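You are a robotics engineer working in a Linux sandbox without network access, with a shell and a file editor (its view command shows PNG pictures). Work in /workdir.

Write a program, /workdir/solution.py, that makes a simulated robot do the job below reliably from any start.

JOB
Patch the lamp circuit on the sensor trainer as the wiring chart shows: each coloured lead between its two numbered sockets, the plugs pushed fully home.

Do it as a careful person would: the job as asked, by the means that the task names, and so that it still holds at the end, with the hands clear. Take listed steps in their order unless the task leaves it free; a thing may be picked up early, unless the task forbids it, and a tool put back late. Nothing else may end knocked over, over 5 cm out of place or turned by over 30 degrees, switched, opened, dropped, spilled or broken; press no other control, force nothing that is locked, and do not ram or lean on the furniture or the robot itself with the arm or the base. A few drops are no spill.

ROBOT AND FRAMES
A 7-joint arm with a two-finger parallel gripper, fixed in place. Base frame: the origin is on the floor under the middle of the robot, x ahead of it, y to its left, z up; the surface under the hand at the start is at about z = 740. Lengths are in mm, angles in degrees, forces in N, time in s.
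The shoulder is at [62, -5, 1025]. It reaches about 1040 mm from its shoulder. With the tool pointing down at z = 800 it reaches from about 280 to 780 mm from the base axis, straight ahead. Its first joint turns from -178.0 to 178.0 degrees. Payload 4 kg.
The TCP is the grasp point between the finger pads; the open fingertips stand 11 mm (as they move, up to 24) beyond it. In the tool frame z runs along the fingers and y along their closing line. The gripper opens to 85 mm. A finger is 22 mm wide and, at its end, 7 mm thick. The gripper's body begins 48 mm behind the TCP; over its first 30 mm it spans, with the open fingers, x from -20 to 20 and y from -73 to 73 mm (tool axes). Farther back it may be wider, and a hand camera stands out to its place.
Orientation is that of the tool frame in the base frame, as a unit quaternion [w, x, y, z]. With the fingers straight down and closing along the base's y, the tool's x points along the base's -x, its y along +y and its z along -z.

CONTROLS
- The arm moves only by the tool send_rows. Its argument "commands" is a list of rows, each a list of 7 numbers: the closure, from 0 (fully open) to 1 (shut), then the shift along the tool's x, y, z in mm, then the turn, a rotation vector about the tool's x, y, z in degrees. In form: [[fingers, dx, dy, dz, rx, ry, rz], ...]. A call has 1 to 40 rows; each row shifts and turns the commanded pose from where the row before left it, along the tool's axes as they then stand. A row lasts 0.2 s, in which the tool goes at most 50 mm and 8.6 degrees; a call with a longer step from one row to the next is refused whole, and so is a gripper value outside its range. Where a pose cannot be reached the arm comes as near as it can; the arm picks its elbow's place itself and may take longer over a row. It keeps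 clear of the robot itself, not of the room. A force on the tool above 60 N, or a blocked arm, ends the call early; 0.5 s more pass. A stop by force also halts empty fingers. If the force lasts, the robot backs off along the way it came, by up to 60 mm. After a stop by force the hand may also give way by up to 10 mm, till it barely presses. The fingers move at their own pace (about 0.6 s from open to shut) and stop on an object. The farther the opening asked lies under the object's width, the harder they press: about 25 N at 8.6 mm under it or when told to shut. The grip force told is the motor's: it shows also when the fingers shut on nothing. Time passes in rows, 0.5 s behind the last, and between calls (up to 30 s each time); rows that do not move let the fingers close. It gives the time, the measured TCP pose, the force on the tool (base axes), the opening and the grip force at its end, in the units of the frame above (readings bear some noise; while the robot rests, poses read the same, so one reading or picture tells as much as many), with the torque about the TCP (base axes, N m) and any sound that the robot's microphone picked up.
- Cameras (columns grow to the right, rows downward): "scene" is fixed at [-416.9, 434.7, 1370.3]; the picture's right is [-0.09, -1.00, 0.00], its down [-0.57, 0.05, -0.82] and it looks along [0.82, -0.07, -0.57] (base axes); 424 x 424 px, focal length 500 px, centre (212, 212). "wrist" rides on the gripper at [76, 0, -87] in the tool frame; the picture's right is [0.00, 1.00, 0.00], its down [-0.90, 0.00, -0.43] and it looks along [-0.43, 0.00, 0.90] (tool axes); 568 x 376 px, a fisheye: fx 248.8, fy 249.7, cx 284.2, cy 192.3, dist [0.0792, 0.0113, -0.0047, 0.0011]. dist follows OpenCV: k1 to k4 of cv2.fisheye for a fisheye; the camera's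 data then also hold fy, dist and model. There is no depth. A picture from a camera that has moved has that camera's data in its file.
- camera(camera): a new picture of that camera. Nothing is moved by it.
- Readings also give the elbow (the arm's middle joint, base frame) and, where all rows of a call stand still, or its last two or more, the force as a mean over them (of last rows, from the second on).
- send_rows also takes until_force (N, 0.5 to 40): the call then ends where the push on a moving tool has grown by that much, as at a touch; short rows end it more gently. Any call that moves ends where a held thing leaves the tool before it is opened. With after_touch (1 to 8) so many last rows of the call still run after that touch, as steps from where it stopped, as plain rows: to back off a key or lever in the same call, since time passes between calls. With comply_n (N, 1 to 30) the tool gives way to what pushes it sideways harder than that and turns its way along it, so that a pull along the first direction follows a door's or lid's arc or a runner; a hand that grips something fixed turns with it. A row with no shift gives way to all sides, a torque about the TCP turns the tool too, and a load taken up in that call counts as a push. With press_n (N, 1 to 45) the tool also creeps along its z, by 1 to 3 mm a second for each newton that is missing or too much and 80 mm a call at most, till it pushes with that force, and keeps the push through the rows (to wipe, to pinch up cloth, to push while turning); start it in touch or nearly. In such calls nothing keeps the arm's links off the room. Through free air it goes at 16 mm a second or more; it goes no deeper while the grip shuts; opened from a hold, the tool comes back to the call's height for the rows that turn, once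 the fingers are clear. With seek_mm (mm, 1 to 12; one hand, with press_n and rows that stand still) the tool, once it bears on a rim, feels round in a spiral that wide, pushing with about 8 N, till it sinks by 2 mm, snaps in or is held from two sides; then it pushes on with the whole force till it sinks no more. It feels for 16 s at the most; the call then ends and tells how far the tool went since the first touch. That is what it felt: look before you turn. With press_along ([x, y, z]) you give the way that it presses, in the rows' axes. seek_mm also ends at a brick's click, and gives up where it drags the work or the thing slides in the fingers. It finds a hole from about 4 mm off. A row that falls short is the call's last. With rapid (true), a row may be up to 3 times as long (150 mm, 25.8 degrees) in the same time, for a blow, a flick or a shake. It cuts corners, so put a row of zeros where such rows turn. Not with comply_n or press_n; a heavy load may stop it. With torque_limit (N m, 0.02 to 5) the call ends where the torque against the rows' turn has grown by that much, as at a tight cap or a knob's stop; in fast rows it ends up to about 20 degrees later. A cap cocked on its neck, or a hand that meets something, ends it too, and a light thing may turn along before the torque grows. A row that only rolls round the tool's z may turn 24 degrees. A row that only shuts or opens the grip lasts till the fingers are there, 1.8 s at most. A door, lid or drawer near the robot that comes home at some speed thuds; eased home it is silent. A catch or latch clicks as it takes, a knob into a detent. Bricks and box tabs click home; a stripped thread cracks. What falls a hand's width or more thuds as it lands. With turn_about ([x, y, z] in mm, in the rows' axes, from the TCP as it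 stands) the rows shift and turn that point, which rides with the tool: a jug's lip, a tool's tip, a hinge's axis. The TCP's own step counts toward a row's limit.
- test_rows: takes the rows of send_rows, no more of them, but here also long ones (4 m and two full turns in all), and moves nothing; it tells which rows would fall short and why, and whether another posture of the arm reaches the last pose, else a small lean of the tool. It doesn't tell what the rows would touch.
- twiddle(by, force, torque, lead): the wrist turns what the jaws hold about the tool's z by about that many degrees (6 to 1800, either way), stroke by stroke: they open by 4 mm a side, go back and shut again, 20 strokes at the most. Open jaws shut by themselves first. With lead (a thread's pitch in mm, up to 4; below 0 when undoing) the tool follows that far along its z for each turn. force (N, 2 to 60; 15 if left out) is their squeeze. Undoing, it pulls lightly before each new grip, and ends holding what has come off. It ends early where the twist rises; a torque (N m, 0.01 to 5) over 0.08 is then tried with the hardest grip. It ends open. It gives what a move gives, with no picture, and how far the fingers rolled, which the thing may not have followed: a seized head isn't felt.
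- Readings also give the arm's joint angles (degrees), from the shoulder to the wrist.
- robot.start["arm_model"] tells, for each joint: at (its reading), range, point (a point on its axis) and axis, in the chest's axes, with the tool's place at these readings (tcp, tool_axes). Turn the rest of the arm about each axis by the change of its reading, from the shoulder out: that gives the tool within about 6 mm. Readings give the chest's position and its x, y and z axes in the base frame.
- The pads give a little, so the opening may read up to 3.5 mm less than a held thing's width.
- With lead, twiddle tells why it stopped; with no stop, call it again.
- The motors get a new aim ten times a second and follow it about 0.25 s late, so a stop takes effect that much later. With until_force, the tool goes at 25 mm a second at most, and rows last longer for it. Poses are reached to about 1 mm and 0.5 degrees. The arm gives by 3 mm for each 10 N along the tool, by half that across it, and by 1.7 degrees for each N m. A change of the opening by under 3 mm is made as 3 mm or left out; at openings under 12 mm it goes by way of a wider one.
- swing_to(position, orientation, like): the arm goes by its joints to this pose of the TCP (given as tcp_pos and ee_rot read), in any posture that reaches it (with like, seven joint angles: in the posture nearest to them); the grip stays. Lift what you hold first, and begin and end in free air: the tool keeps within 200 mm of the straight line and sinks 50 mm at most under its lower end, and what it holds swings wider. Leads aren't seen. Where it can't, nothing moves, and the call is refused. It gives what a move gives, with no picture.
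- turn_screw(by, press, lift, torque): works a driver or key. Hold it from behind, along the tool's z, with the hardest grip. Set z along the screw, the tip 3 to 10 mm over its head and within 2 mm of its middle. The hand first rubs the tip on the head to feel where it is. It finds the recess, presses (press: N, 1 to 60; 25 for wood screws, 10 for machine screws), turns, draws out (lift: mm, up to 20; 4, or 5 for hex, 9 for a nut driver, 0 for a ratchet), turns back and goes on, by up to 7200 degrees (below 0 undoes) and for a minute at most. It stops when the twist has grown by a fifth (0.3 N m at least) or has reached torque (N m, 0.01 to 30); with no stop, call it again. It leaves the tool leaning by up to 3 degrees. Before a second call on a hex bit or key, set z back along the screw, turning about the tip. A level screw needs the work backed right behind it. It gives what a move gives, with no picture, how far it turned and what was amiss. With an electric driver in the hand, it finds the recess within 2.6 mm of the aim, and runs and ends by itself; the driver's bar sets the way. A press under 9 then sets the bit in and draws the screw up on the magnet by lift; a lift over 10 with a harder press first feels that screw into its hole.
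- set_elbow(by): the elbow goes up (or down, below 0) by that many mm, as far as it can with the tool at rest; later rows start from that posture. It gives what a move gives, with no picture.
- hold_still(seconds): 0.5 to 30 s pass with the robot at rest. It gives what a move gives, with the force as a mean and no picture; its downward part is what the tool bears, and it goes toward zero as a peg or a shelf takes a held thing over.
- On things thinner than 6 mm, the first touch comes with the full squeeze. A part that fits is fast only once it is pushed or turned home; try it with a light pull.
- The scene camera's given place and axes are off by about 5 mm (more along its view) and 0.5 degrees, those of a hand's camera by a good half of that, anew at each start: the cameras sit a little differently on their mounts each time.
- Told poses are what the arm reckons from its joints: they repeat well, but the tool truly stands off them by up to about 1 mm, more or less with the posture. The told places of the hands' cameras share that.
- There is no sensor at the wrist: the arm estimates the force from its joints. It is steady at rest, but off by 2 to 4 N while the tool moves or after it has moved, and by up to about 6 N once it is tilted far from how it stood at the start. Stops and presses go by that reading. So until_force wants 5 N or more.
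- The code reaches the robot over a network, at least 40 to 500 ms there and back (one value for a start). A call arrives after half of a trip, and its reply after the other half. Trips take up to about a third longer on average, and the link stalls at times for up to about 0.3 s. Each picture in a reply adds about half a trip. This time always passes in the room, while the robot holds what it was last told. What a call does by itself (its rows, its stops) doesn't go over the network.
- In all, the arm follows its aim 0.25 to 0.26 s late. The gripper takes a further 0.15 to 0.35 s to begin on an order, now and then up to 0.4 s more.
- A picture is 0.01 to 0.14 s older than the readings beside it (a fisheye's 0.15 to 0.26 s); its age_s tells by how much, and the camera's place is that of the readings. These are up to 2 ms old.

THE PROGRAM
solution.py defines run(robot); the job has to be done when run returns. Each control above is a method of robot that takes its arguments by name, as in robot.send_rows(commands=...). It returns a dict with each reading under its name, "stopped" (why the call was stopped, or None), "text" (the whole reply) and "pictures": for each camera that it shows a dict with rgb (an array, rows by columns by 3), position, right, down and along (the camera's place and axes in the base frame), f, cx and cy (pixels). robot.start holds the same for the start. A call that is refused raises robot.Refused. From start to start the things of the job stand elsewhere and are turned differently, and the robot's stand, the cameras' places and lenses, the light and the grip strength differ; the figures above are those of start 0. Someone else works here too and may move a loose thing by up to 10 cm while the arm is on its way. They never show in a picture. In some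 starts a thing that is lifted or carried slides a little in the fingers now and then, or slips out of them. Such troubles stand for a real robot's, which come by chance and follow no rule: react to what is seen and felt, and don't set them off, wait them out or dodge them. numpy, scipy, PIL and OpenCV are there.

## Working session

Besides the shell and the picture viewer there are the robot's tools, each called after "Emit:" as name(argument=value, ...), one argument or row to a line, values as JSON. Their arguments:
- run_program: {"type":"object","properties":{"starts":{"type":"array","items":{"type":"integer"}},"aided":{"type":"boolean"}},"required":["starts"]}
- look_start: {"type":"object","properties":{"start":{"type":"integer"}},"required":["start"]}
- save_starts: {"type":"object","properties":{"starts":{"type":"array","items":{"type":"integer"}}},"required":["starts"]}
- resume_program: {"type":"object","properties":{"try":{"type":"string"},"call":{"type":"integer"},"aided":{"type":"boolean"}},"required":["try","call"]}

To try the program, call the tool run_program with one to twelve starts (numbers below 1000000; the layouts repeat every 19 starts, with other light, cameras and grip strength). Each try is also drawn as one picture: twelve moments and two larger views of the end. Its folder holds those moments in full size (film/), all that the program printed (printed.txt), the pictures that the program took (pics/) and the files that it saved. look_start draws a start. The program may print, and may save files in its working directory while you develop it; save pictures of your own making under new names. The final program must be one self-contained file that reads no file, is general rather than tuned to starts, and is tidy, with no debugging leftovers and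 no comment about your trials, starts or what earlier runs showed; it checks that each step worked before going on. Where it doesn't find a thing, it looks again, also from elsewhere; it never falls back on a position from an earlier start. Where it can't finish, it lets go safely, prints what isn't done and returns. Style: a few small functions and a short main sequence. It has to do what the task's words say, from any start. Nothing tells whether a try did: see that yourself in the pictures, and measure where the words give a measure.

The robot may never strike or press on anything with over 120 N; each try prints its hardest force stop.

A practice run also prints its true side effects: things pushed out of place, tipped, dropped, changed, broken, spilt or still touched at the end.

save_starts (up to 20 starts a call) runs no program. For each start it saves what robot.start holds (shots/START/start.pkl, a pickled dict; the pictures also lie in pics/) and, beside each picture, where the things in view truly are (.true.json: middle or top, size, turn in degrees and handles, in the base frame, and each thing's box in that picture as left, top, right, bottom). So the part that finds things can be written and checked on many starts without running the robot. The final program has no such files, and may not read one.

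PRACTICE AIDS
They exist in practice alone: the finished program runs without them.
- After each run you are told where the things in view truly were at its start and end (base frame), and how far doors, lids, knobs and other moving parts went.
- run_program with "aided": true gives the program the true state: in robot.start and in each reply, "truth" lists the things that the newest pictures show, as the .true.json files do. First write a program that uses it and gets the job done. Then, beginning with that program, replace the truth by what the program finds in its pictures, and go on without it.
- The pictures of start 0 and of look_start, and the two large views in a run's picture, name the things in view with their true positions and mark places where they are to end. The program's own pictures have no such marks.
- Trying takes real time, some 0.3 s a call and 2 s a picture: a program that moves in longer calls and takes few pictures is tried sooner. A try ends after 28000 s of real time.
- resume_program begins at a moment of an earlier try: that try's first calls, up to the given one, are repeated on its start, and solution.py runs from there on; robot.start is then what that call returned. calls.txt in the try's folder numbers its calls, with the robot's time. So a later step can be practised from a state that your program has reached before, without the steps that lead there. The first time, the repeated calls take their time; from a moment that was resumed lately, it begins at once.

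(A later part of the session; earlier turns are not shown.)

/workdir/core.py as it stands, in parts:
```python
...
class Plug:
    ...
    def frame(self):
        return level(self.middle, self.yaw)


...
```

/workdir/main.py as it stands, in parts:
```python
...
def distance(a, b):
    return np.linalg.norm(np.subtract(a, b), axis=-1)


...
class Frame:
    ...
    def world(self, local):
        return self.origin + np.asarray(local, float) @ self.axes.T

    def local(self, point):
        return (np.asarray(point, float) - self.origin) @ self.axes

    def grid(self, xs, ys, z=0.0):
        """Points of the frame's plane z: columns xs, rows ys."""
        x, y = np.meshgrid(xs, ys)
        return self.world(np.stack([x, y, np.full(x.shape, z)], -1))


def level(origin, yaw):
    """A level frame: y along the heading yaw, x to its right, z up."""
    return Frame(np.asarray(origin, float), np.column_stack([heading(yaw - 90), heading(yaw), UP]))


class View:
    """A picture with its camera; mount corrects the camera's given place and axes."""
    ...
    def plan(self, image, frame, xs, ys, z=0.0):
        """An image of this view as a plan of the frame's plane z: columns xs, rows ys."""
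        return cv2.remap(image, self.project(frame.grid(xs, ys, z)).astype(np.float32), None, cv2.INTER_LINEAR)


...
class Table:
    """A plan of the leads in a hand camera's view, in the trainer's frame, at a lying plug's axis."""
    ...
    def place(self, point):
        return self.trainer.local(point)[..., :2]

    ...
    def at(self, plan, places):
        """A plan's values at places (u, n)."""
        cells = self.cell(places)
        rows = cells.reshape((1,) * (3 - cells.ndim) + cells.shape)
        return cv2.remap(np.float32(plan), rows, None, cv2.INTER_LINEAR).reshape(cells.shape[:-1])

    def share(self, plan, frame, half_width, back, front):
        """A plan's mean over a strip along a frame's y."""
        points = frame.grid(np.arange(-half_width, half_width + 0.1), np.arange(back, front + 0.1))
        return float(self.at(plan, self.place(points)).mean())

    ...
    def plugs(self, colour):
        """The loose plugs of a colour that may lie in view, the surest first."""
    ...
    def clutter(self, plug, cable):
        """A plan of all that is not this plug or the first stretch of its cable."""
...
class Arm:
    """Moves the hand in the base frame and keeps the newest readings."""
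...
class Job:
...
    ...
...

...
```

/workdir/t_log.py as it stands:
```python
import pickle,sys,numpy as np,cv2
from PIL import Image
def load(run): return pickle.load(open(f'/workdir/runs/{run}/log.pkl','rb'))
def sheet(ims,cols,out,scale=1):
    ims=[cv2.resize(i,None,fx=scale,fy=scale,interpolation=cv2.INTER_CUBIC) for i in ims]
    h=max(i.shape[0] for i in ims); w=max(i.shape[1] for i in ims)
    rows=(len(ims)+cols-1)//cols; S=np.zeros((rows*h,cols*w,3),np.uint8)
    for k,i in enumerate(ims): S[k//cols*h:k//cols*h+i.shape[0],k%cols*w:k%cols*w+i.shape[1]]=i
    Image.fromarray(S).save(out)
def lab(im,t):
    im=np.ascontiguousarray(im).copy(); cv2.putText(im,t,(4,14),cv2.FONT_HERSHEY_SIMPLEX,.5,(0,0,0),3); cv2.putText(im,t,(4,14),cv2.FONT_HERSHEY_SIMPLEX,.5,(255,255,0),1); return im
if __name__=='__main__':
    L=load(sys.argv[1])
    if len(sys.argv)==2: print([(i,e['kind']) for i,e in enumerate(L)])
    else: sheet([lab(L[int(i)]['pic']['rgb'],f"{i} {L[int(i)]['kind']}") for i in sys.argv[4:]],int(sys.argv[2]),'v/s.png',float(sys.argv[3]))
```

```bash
    """How much a socket shows of a plug's colour: along the body, and where a loose plug bares its pin."""
    us = socket_u(socket) + np.arange(-1, 1.1, 0.5)
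    return [view.plan(own, trainer, us, np.arange(*ns, 0.25), SOCKET_Z + HALF_W).mean() for ns in ((-27, -8), (-3, -1))]


# -------------------------------------------------------------------- the arm

def tool_axes(yaw, lean=0.0):
    """Fingers down, the camera's side toward the heading yaw; a lean tips the fingers that way."""
    return np.column_stack([heading(yaw), heading(yaw - 90), -UP]) @ turn([0, lean, 0])


def within_reach(point):
    """The nearest place at the same height that the hand reaches with its fingers down."""
    x, y, z = point + WRIST * UP - SHOULDER
    return point - np.array([x, y, 0]) * max(0.0, 1 - np.sqrt(ARM_REACH ** 2 - z ** 2) / np.hypot(x, y))


class Arm:
    """Moves the hand in the base frame and keeps the newest readings."""

    def __init__(self, robot):
        self.robot, self.reading, self.gap = robot, robot.start, FULL_GAP
        self.mount = np.zeros(6)
        self.eye = self.tool.local(robot.start["pictures"]["wrist"]["position"])

    @property
    def tool(self):
        w, x, y, z = self.reading["ee_rot"]
        return Frame(np.array(self.reading["tcp_pos"], float), Rotation.from_quat([x, y, z, w]).as_matrix())

    @property
    def yaw(self):
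        return self.tool.yaw + 90

    @property
    def opening(self):
        return self.reading["finger_gap"]

    @property
    def push(self):
        """The force with which the hand presses toward its camera's side."""
        return -self.tool.axes[:, 0] @ self.reading["contact_force"]

    @property
    def holds_plug(self):
        return self.gap == 0 and 8.5 < self.opening < 13.0

    def send(self, steps, rest=0, guard=None):
        """Runs rows of shift and turn, then rows of rest; a guard is the force that stops them."""
        rows = [[1 - self.gap / FULL_GAP, *map(float, step)] for step in steps + [np.zeros(6)] * rest]
        options = {"until_force": guard} if guard else {}
        for first in range(0, len(rows), 40):
            try:
                self.reading = self.robot.send_rows(commands=rows[first:first + 40], **options)
            except self.robot.Refused as refusal:
                raise Trouble(f"a move was refused: {refusal}") from refusal
            if self.reading["stopped"]:
                raise Trouble(f"a move was stopped: {self.reading['stopped']}")

    def grip(self, gap):
        self.gap = gap
        self.send([], rest=2)

    def advance(self, length):
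        """Shifts the aim toward the camera's side, and waits for the force to settle."""
        count = int(abs(length) / 5) + 1
        self.send([[length / count, 0, 0, 0, 0, 0]] * count, rest=2)

    def move(self, position, yaw=None, lean=0.0, stride=40.0, rest=0, guard=None):
        """Goes straight to a pose, turning the way round that the last joint allows."""
        tool, joint = self.tool, self.reading["joint angles"][6]
        start_lean = np.degrees(np.arcsin(tool.axes[:, 2] @ heading(self.yaw)))
        swing = 0.0 if yaw is None else wrap(yaw - self.yaw)
        if abs(swing) > 20:
            twist = joint + wrap(self.yaw - bearing(tool.origin) - joint)
            swing = wrap(yaw - bearing(position)) - twist + wrap(bearing(position) - bearing(tool.origin))
        shift = position - tool.origin
        count = int(max(np.linalg.norm(shift) / stride, np.hypot(swing, lean - start_lean) / 7.5)) + 1
        axes, steps = tool.axes, []
        for part in np.arange(1, count + 1) / count:
            after = tool_axes(self.yaw + part * swing, start_lean + part * (lean - start_lean))
            steps.append(np.r_[shift @ axes / count, Rotation.from_matrix(axes.T @ after).as_rotvec(degrees=True)])
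            axes = after
        self.send(steps, rest, guard)
        if distance(self.tool.origin, position) > 8:
            raise Trouble("a place is out of reach")

    def creep(self, position, yaw=None):
        """A slow move that stops where the hand meets something or a cable comes taut."""
        self.move(position, yaw, stride=15, guard=GUARD)

    def lower(self, z):
        """Goes down to a height, gently at the end, where a touch stops it."""
        x, y, height = self.tool.origin
        if height > z + 20:
            self.creep(np.array([x, y, z + 16]))
        with suppress(Trouble):
            self.move(np.array([x, y, z]), stride=2, guard=6)

    def view(self):
        return View(self.robot.camera(camera="wrist")["pictures"]["wrist"], self.mount)

    def look_from(self, eye, yaw, lean=0.0):
        """Takes a picture with the hand's camera at a place."""
        self.move(within_reach(eye - tool_axes(yaw, lean) @ self.eye), yaw, lean, rest=2)
        return self.view()


# ------------------------------------------------------------ getting to know

@dataclass
class Job:
    """What is known of the work so far."""
    arm: Arm
    trainer: Frame
    wiring: dict
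    chart: Frame
    table: Table = None
    plugged: dict = field(default_factory=dict)  # socket: colour
    snapped: set = field(default_factory=set)  # sockets in which the plug was heard to go home
    loose: set = field(default_factory=set)  # sockets whose plug needs another push
    tries: Counter = field(default_factory=Counter)  # by colour, and by socket for the further pushes
    grips: list = field(default_factory=list)  # where the fingers have shut so far

    def empty(self, colour):
        return [socket for socket in self.wiring[colour] if socket not in self.plugged]

    def above(self, place, height):
        """The point at a height over a place (u, n) of the table."""
        return self.trainer.world([*place[:2], height - HEIGHT])

    def refit(self, trainer):
        """Takes over a new find of the trainer, which stays at its height."""
        if trainer:
            self.trainer = level([*trainer.origin[:2], self.trainer.origin[2]], trainer.yaw)
        return bool(trainer)


def spot_trainer(arm):
    """The trainer's rough frame, from the scene camera or else from the hand's, high over the table."""
    trainer = search_trainer(View(arm.robot.camera(camera="scene")["pictures"]["scene"]), WORKPLACE, 450)
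    for yaw in (45, 10, 80):
        trainer = trainer or search_trainer(arm.look_from(500 * heading(yaw) + 1200 * UP, yaw, 30), WORKPLACE, 450)
    if not trainer:
        raise Trouble("the trainer is not found")
    return trainer


def calibrate(arm, trainer):
    """Finds how the hand's camera sits, from three views of the trainer; gives the trainer's exact frame."""
    pictures, frames = [], []
    arm.mount = np.zeros(6)
    for eye, yaw, lean in (((0, 0, 340), 0, 30), ((-50, 30, 190), 80, 0), ((50, 30, 190), -80, 0), ((0, 0, 200), 0, 10)):
        view = arm.look_from(trainer.world(eye), trainer.yaw + yaw, lean)
        found = locate_trainer(view, trainer, 8)
        if found:
            pictures, frames, trainer = pictures + [view.picture], frames + [found], found
        if len(frames) == 3:
            arm.mount, trainer, error = fit_mount(pictures, frames)
            if error < 0.8:
                return trainer, View(pictures[0], arm.mount)
            break
    raise Trouble("the views of the trainer do not agree")


def begin(arm):
    """Finds the trainer, reads the chart and sets up the job."""
    trainer, view = calibrate(arm, spot_trainer(arm))
    chart = read_chart(view, trainer)
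    for eye in ((0, -60, 340), (-90, 20, 340), (90, 20, 340)):
        chart = chart or read_chart(arm.look_from(trainer.world(eye), trainer.yaw, 35), trainer)
    if not chart:
        raise Trouble("the chart cannot be read")
    return Job(arm, trainer, *chart)


def survey(job):
    """Looks over the whole work: where the trainer stands, what is plugged in, where the leads lie."""
    job.arm.gap = FULL_GAP
    for _ in range(3):
        former = job.trainer
        view = job.arm.look_from(former.world([0, -60, 260]), former.yaw, 5)
        if not job.refit(locate_trainer(view, former)):
            job.refit(locate_trainer(job.arm.look_from(former.world([0, 0, 340]), former.yaw, 25), former))
        elif distance(job.trainer.origin, former.origin) < 15:
            break
    else:
        raise Trouble("the trainer is not seen")
    maps, job.loose = colour_maps(view.rgb), set()
    for socket, colour in list(job.plugged.items()):
        body, front = plug_in_socket(view, job.trainer, maps[colour], socket)
        if body < 0.2:
            del job.plugged[socket]
            job.snapped.discard(socket)
        elif front < (0.4 if socket in job.snapped else 0.8):
            job.loose.add(socket)
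    job.table = Table(view, job)


def find_plugs(job, colour):
    """The loose plugs of a lead; looks from other sides where some are missing."""
    count, plugs = len(job.empty(colour)), job.table.plugs(colour)
    for eye in ((-220, -40, 230), (220, -50, 230), (0, -140, 220)):
        if len(plugs) < count or plugs[count - 1].score < 0.55:
            view = job.arm.look_from(job.trainer.world(eye), job.trainer.yaw, 5)
            plugs = distinct(plugs + Table(view, job).plugs(colour))
    if not plugs:
        raise Trouble(f"no loose {colour} plug is seen")
    return plugs[:1] + [plug for plug in plugs[1:count] if plug.score > 0.5]


# ------------------------------------------------------------------- planning

def loop_between(sockets):
    """The course (u, n) that a lead takes between its two sockets."""
    left, right = map(socket_u, sockets)
    half, angle = (right - left) / 2, np.linspace(0, np.pi, 40)
    return np.float32(np.c_[left + half + half * np.cos(angle), (half / 2 - 167) * np.abs(np.sin(angle)) ** 0.6])


def hindrance(job, plugs, first, second):
    """How much it hinders to do one lead before another: by its loop, and by the other lying on it."""
    table, loop = job.table, loop_between(job.wiring[first])
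    depths = [cv2.pointPolygonTest(loop, tuple(table.place(p.frame.origin)), True) for p in plugs[second]]
    covers = [table.share(table.leads[second], p.frame, 15, -20, 25) for p in plugs[first]]
    return sum(ramp(abs(d), 32, 12) + 0.25 * (d > 0) for d in depths) + sum(ramp(c, 0, 0.08) for c in covers)


def next_lead(job):
    """The colour to work on: a begun lead, else the first of the order that buries the fewest plugs."""
    left = [colour for colour in COLOURS if job.empty(colour) and job.tries[colour] < 12]
    left = [colour for colour in left if job.tries[colour] // 5 == min(job.tries[c] // 5 for c in left)]
    begun = [colour for colour in left if len(job.empty(colour)) == 1]
    if begun or len(left) < 2:
        return next(iter(begun or left), None)
    plugs = {colour: job.table.plugs(colour)[:2] for colour in left}
    costs = {pair: hindrance(job, plugs, *pair) for pair in permutations(left, 2)}
    return min(permutations(left), key=lambda order: sum(costs[pair] for pair in combinations(order, 2)))[0]


def has_room(job, site):
    """Whether the hand, gripping at a site, stays clear of the trainer and the chart."""
    links = job.trainer.local(site.grid(np.linspace(-52, 52, 14), [-16, 0, 16]))[..., :2]
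    camera = job.chart.local(site.grid([-28, 28], [48, 104]))
    return not ((np.abs(links - [0, DEPTH / 2]) < [LENGTH / 2, DEPTH / 2]).all(-1).any()
                or ((np.abs(camera[..., 0]) < CHART_HALF) & (camera[..., 1] > 20)).any())


def tried_before(job, site):
    return sum(distance(site.origin, place) < 7 for place in job.grips)


def first_move(job, plugs):
    """Which plug of a loose lead goes first, into which socket, and where its other end is to be
    laid down (None if it may stay) so that it ends clear, on the side of its own socket."""
    table, options = job.table, []
    clearance = table.clearance(plugs[0].colour)
    for plug, other in zip(plugs, plugs[::-1]):
        near, far = table.place(plug.frame.origin), table.place(other.frame.origin)
        reach = (2 * ramp(table.at(clearance, near), 22, 6) + 4 * (not has_room(job, plug.frame))
                 + tried_before(job, plug.frame))
        for socket, mate in permutations(job.wiring[plug.colour]):
            side, tail = np.sign(mate - socket), np.array([socket_u(socket), -STICK_OUT])
            end = tail + (far - tail) * min(1.0, SLACK / distance(far, tail))
            if side * (end[0] - tail[0]) > 45 and side * (far[0] - near[0]) >= 0:
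                passed = table.at(clearance, np.linspace(far, end, 30)).min()
                cost = ramp(passed, 20, 6) * (1 + distance(far, end) / 40) + distance(far, end) / 400
                options.append((reach + cost - ramp(side * (end[0] - tail[0]), 45, 120) / 4, plug, socket, None))
            spots = tail + lattice(side * np.arange(90, 180, 10), np.arange(-100, -30, 10))
            costs = 1.2 * ramp(table.at(clearance, spots), 60, 10) + ramp(distance(spots, tail), 170, 220) / 3
            options.append((reach + 0.8 + costs.min(), plug, socket, spots[costs.argmin()]))
    return min(options, key=lambda option: option[0])[1:]


def grip_site(job, table, plug, cable, clutter):
    """Where the fingers find the most room on a plug or, failing that, on its cable."""
    sites = [(abs(y + GRIP_BACK) / 10, level(plug.frame.world([0, y, 0]), plug.frame.yaw)) for y in range(-16, 13, 2)]
    sites += [(2.5 + step / 15, frame) for step, frame in enumerate(cable[4:-3])]

    def cost(site):
        return (60 * table.share(clutter, site, 12, -13, 13) + 10 * table.share(clutter, site, 18, -13, 13)
                + 200 * table.share(table.solid, site, 22, -13, 13) + 2 * tried_before(job, site))

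    sites = [(extra + cost(site), site) for extra, site in sites if has_room(job, site)]
    if not sites:
        raise Trouble(f"the hand has no room at the {plug.colour} plug")
    return min(sites, key=lambda entry: entry[0])[1]


def clear_spot(job, colour):
    """A free place of the table near the hand, within the reach of the lead's plugged end."""
    table, spots = job.table, lattice(np.arange(-330, 331, 6.0), np.arange(-200, -69, 6.0))
    clearance = table.clearance()
    room = np.minimum(table.at(clearance, spots), table.at(clearance, spots + [0, 22]) + 10)
    costs = distance(spots, table.place(job.arm.tool.origin)) / 60 + 8 * ramp(room, 28, 4)
    for socket in set(job.wiring[colour]) & set(job.plugged):
        costs += np.maximum(distance(spots, [socket_u(socket), -STICK_OUT]) - SLACK + 30, 0) / 8
    return spots[costs.argmin()]


# --------------------------------------------------------------------- acting

def shut_on_plug(job, z):
    """Shuts the fingers on a plug whose axis is at the height z; gives its depth along the tool."""
    job.arm.grip(0)
    if not job.arm.holds_plug:
        raise Trouble(f"the fingers shut on {job.arm.opening} mm, not on a plug")
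    return job.arm.tool.origin[2] - z


def lift_clear(job):
    """Raises the hand over the loops and brings it in front of the plugged sockets."""
    u, n, _ = job.trainer.local(job.arm.tool.origin)
    job.arm.creep(job.above((u, n), 100))
    if n > -40:
        job.arm.creep(job.above((u, -70), 100))


def set_down(job, colour):
    """Lays the held plug on a free spot."""
    lift_clear(job)
    job.arm.creep(job.above(clear_spot(job, colour), 100), job.trainer.yaw)
    job.arm.lower(job.above((0, 0), FINGERTIP + 1.5)[2])


def grip_afresh(job, colour, hold):
    """Lets the held plug fall flat between the fingers on a free spot and grips it at the right place."""
    arm = job.arm
    set_down(job, colour)
    arm.grip(NARROW_GAP - 2)
    place = job.trainer.local(arm.tool.world([hold[0] - GRIP_BACK, 0, 0]))
    with suppress(Trouble):
        arm.move(job.above(place, FINGERTIP + 1), stride=2, guard=6)
    return np.array([GRIP_BACK, 0, shut_on_plug(job, job.above(place, HALF_W)[2])])


def draw_cable(job, site, length):
    """Draws a plug out into the open by its cable."""
    arm = job.arm
    arm.lower(site.origin[2] - HALF_W + FINGERTIP - 3)
    arm.move(arm.tool.origin + 0.5 * UP)
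    arm.grip(0)
    arm.creep(arm.tool.origin - length * heading(site.yaw) + 4 * UP)
    release(job)


def take(job, rough):
    """Looks closely at a plug and grips it. Gives its middle in the tool's frame and whether it lay
    free, or None if the plug had first to be drawn into the open."""
    arm = job.arm
    arm.gap = NARROW_GAP
    table = Table(arm.look_from(rough.frame.world([0, 20, 195]), rough.frame.yaw), job)
    plug = next((p for p in table.plugs(rough.colour) if distance(p.frame.origin, rough.frame.origin) < 22), None)
    if not plug:
        raise Trouble(f"the {rough.colour} plug is not where it was seen")
    cable = table.cable(plug)
    clutter = table.clutter(plug, cable)
    site = grip_site(job, table, plug, cable, clutter)
    job.grips.append(site.origin)
    arm.move(site.origin + 112 * UP, site.yaw)
    if distance(site.origin, plug.frame.origin) > 20:
        return draw_cable(job, site, min(distance(site.origin, plug.frame.origin), 70))
    arm.lower(site.origin[2] - HALF_W + FINGERTIP + 1)
    hold = np.array([arm.tool.local(plug.frame.origin)[0], 0, shut_on_plug(job, plug.frame.origin[2])])
    crossings = [y for y in range(-24, 34, 2) if table.share(clutter, plug.frame, 11, y - 2, y + 2) > 0.08]
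    ahead = [y for y in crossings if y > -hold[0]]
    if ahead:
        arm.creep(arm.tool.origin - (HALF_L + PIN + 8 - min(ahead)) * heading(site.yaw) + UP)
    return hold, min(crossings, default=np.inf) > HALF_L + 2 and abs(hold[0] - GRIP_BACK) < 4.5


def lay_far_end(job, socket, spot):
    """Lifts the whole lead by the held plug and lets its other end down on a spot."""
    arm, side = job.arm, np.sign(spot[0] - socket_u(socket))
    yaw = job.trainer.yaw + 60 * side
    arm.creep(within_reach(job.above((job.trainer.local(arm.tool.origin)[0], -100), HANG + 55)), job.trainer.yaw)
    for height in (HANG + 55, HANG - 60):
        arm.creep(within_reach(job.above(spot + [-40 * side, 25], height)), yaw)


def hand_for(job, hold, socket, offset):
    """Where the hand has to be for the held plug's tip to stand at an offset (u, n, z) from a socket."""
    tip = job.trainer.world(np.array([socket_u(socket), 0, SOCKET_Z]) + offset)
    return tip - tool_axes(job.trainer.yaw) @ (hold + [HALF_L + PIN, 0, 0])


def line_up(job, colour, socket, hold):
    """Brings the held plug in front of its socket; gives how it is then seen to sit in the hand."""
    arm = job.arm
    arm.creep(hand_for(job, hold, socket, [0, -25, 50]), job.trainer.yaw)
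    former = job.trainer
    found = job.refit(locate_trainer(arm.view(), former))
    if distance(job.trainer.origin, former.origin) > 5:
        arm.creep(hand_for(job, hold, socket, [0, -25, 50]), job.trainer.yaw)
    arm.move(hand_for(job, hold, socket, [0, -20, 0]), job.trainer.yaw, stride=15, rest=2, guard=GUARD)
    view = arm.view()
    if not (job.refit(fit_trainer(view, job.trainer)) or found):
        raise Trouble("the trainer is not where it was seen")
    if not arm.holds_plug:
        raise Trouble(f"the {colour} plug has slipped out of the fingers")
    return plug_in_hand(view, arm.tool, colour, hold[2])


def pin_depth(job, hold):
    return job.trainer.local(job.arm.tool.world(hold + [HALF_L + PIN, 0, 0]))[1]


def feel_into(job, socket, hold):
    """Pushes the pin into the socket, too lightly to shift the trainer; tries all round if it is blocked."""
    arm = job.arm
    for u, z in ((0, 0), (0, 2.5), (0, -2.5), (2.5, 0), (-2.5, 0), (0, 5), (0, -5)):
        aim = hand_for(job, hold, socket, [u, -3, z])
        for _ in range(2):
            if distance(arm.tool.origin, aim) > 0.6:
                arm.move(aim, job.trainer.yaw, stride=8, rest=1)
        pushed = 0.0
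        while pushed < 16 and (arm.push < 10.5 or not pushed):
            step = np.clip((12.5 - arm.push) / STIFFNESS, 1, 5)
            arm.advance(step)
            pushed += step
            if pin_depth(job, hold) > 4.5:
                return True
        arm.advance(-pushed)
    return False


def push_home(job, socket, hold):
    """Pushes a plug that is in its socket until it snaps home, then lets go."""
    arm = job.arm
    step = PIN + 4 - pin_depth(job, hold) - arm.push / STIFFNESS
    with suppress(Trouble):
        for _ in range(7):
            arm.advance(step)
            if "snap" in arm.reading["text"]:
                job.snapped.add(socket)
            if socket in job.snapped or arm.push > 26 or pin_depth(job, hold) > PIN + 3:
                break
            step = 2.0
        arm.advance(-arm.push / STIFFNESS)
    release(job)


def release(job):
    """Opens the fingers and raises them clear of the work."""
    arm = job.arm
    arm.grip(NARROW_GAP)
    arm.move(arm.tool.origin + max(job.above((0, 0), 120)[2] - arm.tool.origin[2], 0) * UP, stride=20)


def push_again(job, socket):
    """Takes hold of a plug that sits loose in its socket and pushes it home."""
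    arm, hold = job.arm, np.array([GRIP_BACK, 0, FINGERTIP - HALF_W + 1])
    job.tries[socket] += 1
    job.snapped.discard(socket)
    arm.gap = NARROW_GAP
    place = hand_for(job, hold, socket, [0, PIN - 5, 0])
    arm.move(place + 75 * UP, job.trainer.yaw)
    arm.lower(place[2])
    hold[2] = shut_on_plug(job, place[2] - hold[2])
    push_home(job, socket, hold)


def plug_in(job, colour):
    """Brings one loose plug of a lead into its socket, or at least out into the open."""
    plugs, empty = find_plugs(job, colour), job.empty(colour)
    plug, socket, spot = first_move(job, plugs) if len(empty) == 2 else (plugs[0], empty[0], None)
    taken = take(job, plug)
    if not taken:
        return
    hold, lay_free = taken
    if not lay_free:
        hold = grip_afresh(job, colour, hold)
    lift_clear(job)
    if spot is not None:
        lay_far_end(job, socket, spot)
    for attempt in range(3):
        if attempt:
            job.arm.creep(hand_for(job, hold, socket, [0, -25, 0]))
            hold = grip_afresh(job, colour, hold)
            lift_clear(job)
        expected, hold = hold, line_up(job, colour, socket, hold)
        play = 2.5 if lay_free and not attempt else 7.0
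        if abs(hold[0] - expected[0]) < play and hold[0] > -1 and feel_into(job, socket, hold):
            job.plugged[socket] = colour
            return push_home(job, socket, hold)
    raise Trouble(f"the {colour} plug does not go into socket {socket}")


def let_go(job, colour):
    """After a step that failed: puts down what the hand holds and raises the hand."""
    with suppress(Trouble):
        if colour and job.arm.holds_plug:
            set_down(job, colour)
    with suppress(Trouble):
        if job.arm.gap == 0 and job.arm.opening > 2:
            job.arm.lower(job.above((0, 0), FINGERTIP + 4)[2])
    with suppress(Trouble):
        release(job)


def work(job):
    """Surveys and takes the next step, until nothing is left that can be done."""
    for _ in range(45):
        colour = None
        try:
            survey(job)
            loose = [socket for socket in job.loose if job.tries[socket] < 3]
            if loose:
                push_again(job, loose[0])
                continue
            colour = next_lead(job)
            if not colour:
                return
            job.tries[colour] += 1
            plug_in(job, colour)
        except Trouble as trouble:
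            print("Starting this step again:", trouble)
            let_go(job, colour)


def run(robot):
    arm, job = Arm(robot), None
    for _ in range(3):
        try:
            job = job or begin(arm)
        except Trouble as trouble:
            print("Looking again:", trouble)
    if not job:
        print("Not done: no lead is plugged in.")
        return
    work(job)
    for colour, sockets in job.wiring.items():
        for socket in sockets:
            if socket not in job.plugged or socket in job.loose:
                print(f"Not done: no {colour} plug is fully home in socket {socket}.")
EOF
python3 -c "import main"; wc -l main.py
```

```text
1020 main.py
```

```bash
cd /workdir && cat > t_f.py <<'EOF'
from t_log import *
import main as M, types, time
from main import *
WIR={"red":[4,8],"purple":[7,10],"green":[5,9],"black":[2,6],"blue":[1,3]}
def mkjob(e,tr=None,plugged=None):
    arm=Arm.__new__(Arm); arm.reading=e['reading']; arm.gap=0
    tr=tr or level(*e['tr'])
    return Job(arm,tr,WIR,level(tr.world([-30,110,-62]),tr.yaw),plugged=dict(e['done'] if plugged is None else plugged))
def draw_site(v,job,table,plug,S=.4):
    cable=table.cable(plug); cl=table.clutter(plug,cable)
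    try: site=grip_site(job,table,plug,cable,cl)
    except Trouble: site=None
    xs,ys=np.arange(-55,55,S),np.arange(50,-110,-S)
    im=v.plan(v.rgb,plug.frame,xs,ys).copy()
    c=table.at(cl,table.place(plug.frame.grid(xs,ys)))
    im=(im*(1-.5*c[...,None])+.5*c[...,None]*np.array([0,255,255])).astype(np.uint8)
    px=lambda P:np.int32(((plug.frame.local(P)[...,:2]-[xs[0],ys[0]])/[S,-S]).round())
    cv2.polylines(im,[px(plug.frame.world([[-5.5,-15,0],[5.5,-15,0],[5.5,15,0],[0,15,0],[0,31,0],[0,15,0],[-5.5,15,0]]))],True,(255,255,255),1)
    for f in cable: cv2.circle(im,tuple(map(int,px(f.origin))),1,(255,255,255),-1)
    if site:
        for s in (-1,1): cv2.polylines(im,[px(site.world([[9*s,-11,0],[16*s,-11,0],[16*s,11,0],[9*s,11,0]]))],True,(255,255,0),1)
    cr=[y for y in range(-24, 34, 2) if table.share(cl, plug.frame, 11, y - 2, y + 2) > 0.08]
    return lab(im,'%.2f %s'%(plug.score,(min(cr),max(cr)) if cr else ''))
if __name__=='__main__':
    ims=[]
    for r in ('004_start9','004_start2','004_start5'):
        L=load(r)
        if r[-1]=='5': L=L[:9]
        for i,e in enumerate(L):
            if e['kind']=='survey':
                v=View(e['pic'],e['mount']); job=mkjob(e); t=time.time(); job.table=Table(v,job); c=next_lead(job)
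                if c:
                    P=job.table.plugs(c); out=''
                    if len(job.empty(c))==2:
                        p,s,spot=first_move(job,P[:2]); out=(job.table.place(p.frame.origin).round(),s,spot)
                    print(r[4:],i,c,[(job.table.place(p.frame.origin).round().tolist(),round(p.score,2)) for p in P],out,round(time.time()-t,1))
            if e['kind']=='hover':
                v=View(e['pic'],e['mount']); job=mkjob(e); table=Table(v,job)
                p=min(table.plugs(e['colour']),key=lambda p:distance(p.frame.origin[:2],v.eye[:2]))
                ims.append(draw_site(v,job,table,p,.6))
    sheet(ims,8,'v/s.png')
EOF
python3 t_f.py
```

```text
start9 3 blue [([-16.0, -102.0], 0.76), ([-75.0, -103.0], 0.68)] (array([ -75., -103.]), 1, None) 1.7
start9 7 black [([-119.0, -50.0], 0.68), ([39.0, -272.0], 0.42)]  0.5
start9 9 black [([-139.0, -46.0], 0.55), ([39.0, -271.0], 0.39)]  0.5
start9 12 black [([-127.0, -63.0], 0.54), ([-76.0, -143.0], 0.39), ([41.0, -271.0], 0.38), ([-34.0, -275.0], 0.37)]  0.6
start9 15 black [([-135.0, -43.0], 0.48), ([-40.0, -273.0], 0.41), ([38.0, -271.0], 0.41), ([-140.0, -106.0], 0.39), ([-136.0, -132.0], 0.37)]  0.5
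start9 19 red [([74.0, -113.0], 0.84), ([-77.0, -132.0], 0.55), ([-66.0, -96.0], 0.44), ([-59.0, -67.0], 0.41)]  0.6
start9 22 black [([-136.0, -42.0], 0.5), ([-138.0, -97.0], 0.4), ([39.0, -271.0], 0.38)]  0.4
start9 25 green [([143.0, -88.0], 0.71), ([-10.0, -138.0], 0.38)]  0.7
start9 29 black [([-139.0, -44.0], 0.5), ([-140.0, -105.0], 0.38), ([40.0, -275.0], 0.38), ([-137.0, -134.0], 0.37)]  0.5
start9 32 purple [([-137.0, -131.0], 0.79), ([45.0, -133.0], 0.51), ([-100.0, -138.0], 0.5), ([12.0, -160.0], 0.44), ([58.0, -56.0], 0.41), ([-19.0, -166.0], 0.4), ([58.0, -90.0], 0.39), ([-63.0, -149.0], 0.37)]  1.3
start9 35 black [([-148.0, -20.0], 0.44), ([31.0, -268.0], 0.4), ([-125.0, -78.0], 0.39)]  0.6
start2 3 blue [([-1.0, -90.0], 0.86), ([-60.0, -98.0], 0.75)] (array([-60., -98.]), 1, None) 2.5
start2 7 black [([-160.0, -66.0], 0.68), ([-72.0, -132.0], 0.41)]  0.5
start2 10 blue [([-60.0, -98.0], 0.74), ([-0.0, -91.0], 0.73)] (array([-60., -98.]), 1, None) 1.5
start2 13 blue [([-2.0, -94.0], 0.85)]  0.5
start2 17 red [([36.0, -100.0], 0.93), ([92.0, -79.0], 0.82)] (array([  36., -100.]), 4, None) 1.2
start2 20 red [([80.0, -73.0], 0.88), ([-59.0, -57.0], 0.49), ([49.0, -101.0], 0.41), ([-38.0, -158.0], 0.41), ([-69.0, -106.0], 0.41), ([23.0, -144.0], 0.36)]  0.9
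start2 23 green [([198.0, -116.0], 0.69), ([144.0, -139.0], 0.69), ([190.0, -239.0], 0.5), ([226.0, -246.0], 0.42)] (array([ 144., -139.]), 5, None) 1.5
start2 27 green [([155.0, -112.0], 0.72), ([-18.0, -56.0], 0.45), ([-25.0, -95.0], 0.43)]  0.5
start2 30 purple [([-286.0, 42.0], 0.74), ([-235.0, 9.0], 0.51)] (array([-286.,   42.]), 7, array([ 165.5, -142. ])) 0.5
start2 33 purple [([-186.0, -81.0], 0.84), ([-152.0, -88.0], 0.52), ([-3.0, -119.0], 0.51), ([-26.0, -119.0], 0.51), ([-75.0, -125.0], 0.49), ([51.0, -55.0], 0.47), ([30.0, -89.0], 0.43), ([-123.0, -98.0], 0.4)]  0.9
start5 3 red [([3.0, -121.0], 0.92), ([63.0, -118.0], 0.87), ([5.0, -157.0], 0.5), ([-1.0, -187.0], 0.45), ([3.0, -227.0], 0.41)] (array([   3., -121.]), 4, None) 2.3
start5 7 black [([-137.0, -70.0], 0.64), ([-13.0, -299.0], 0.4)]  0.8
```

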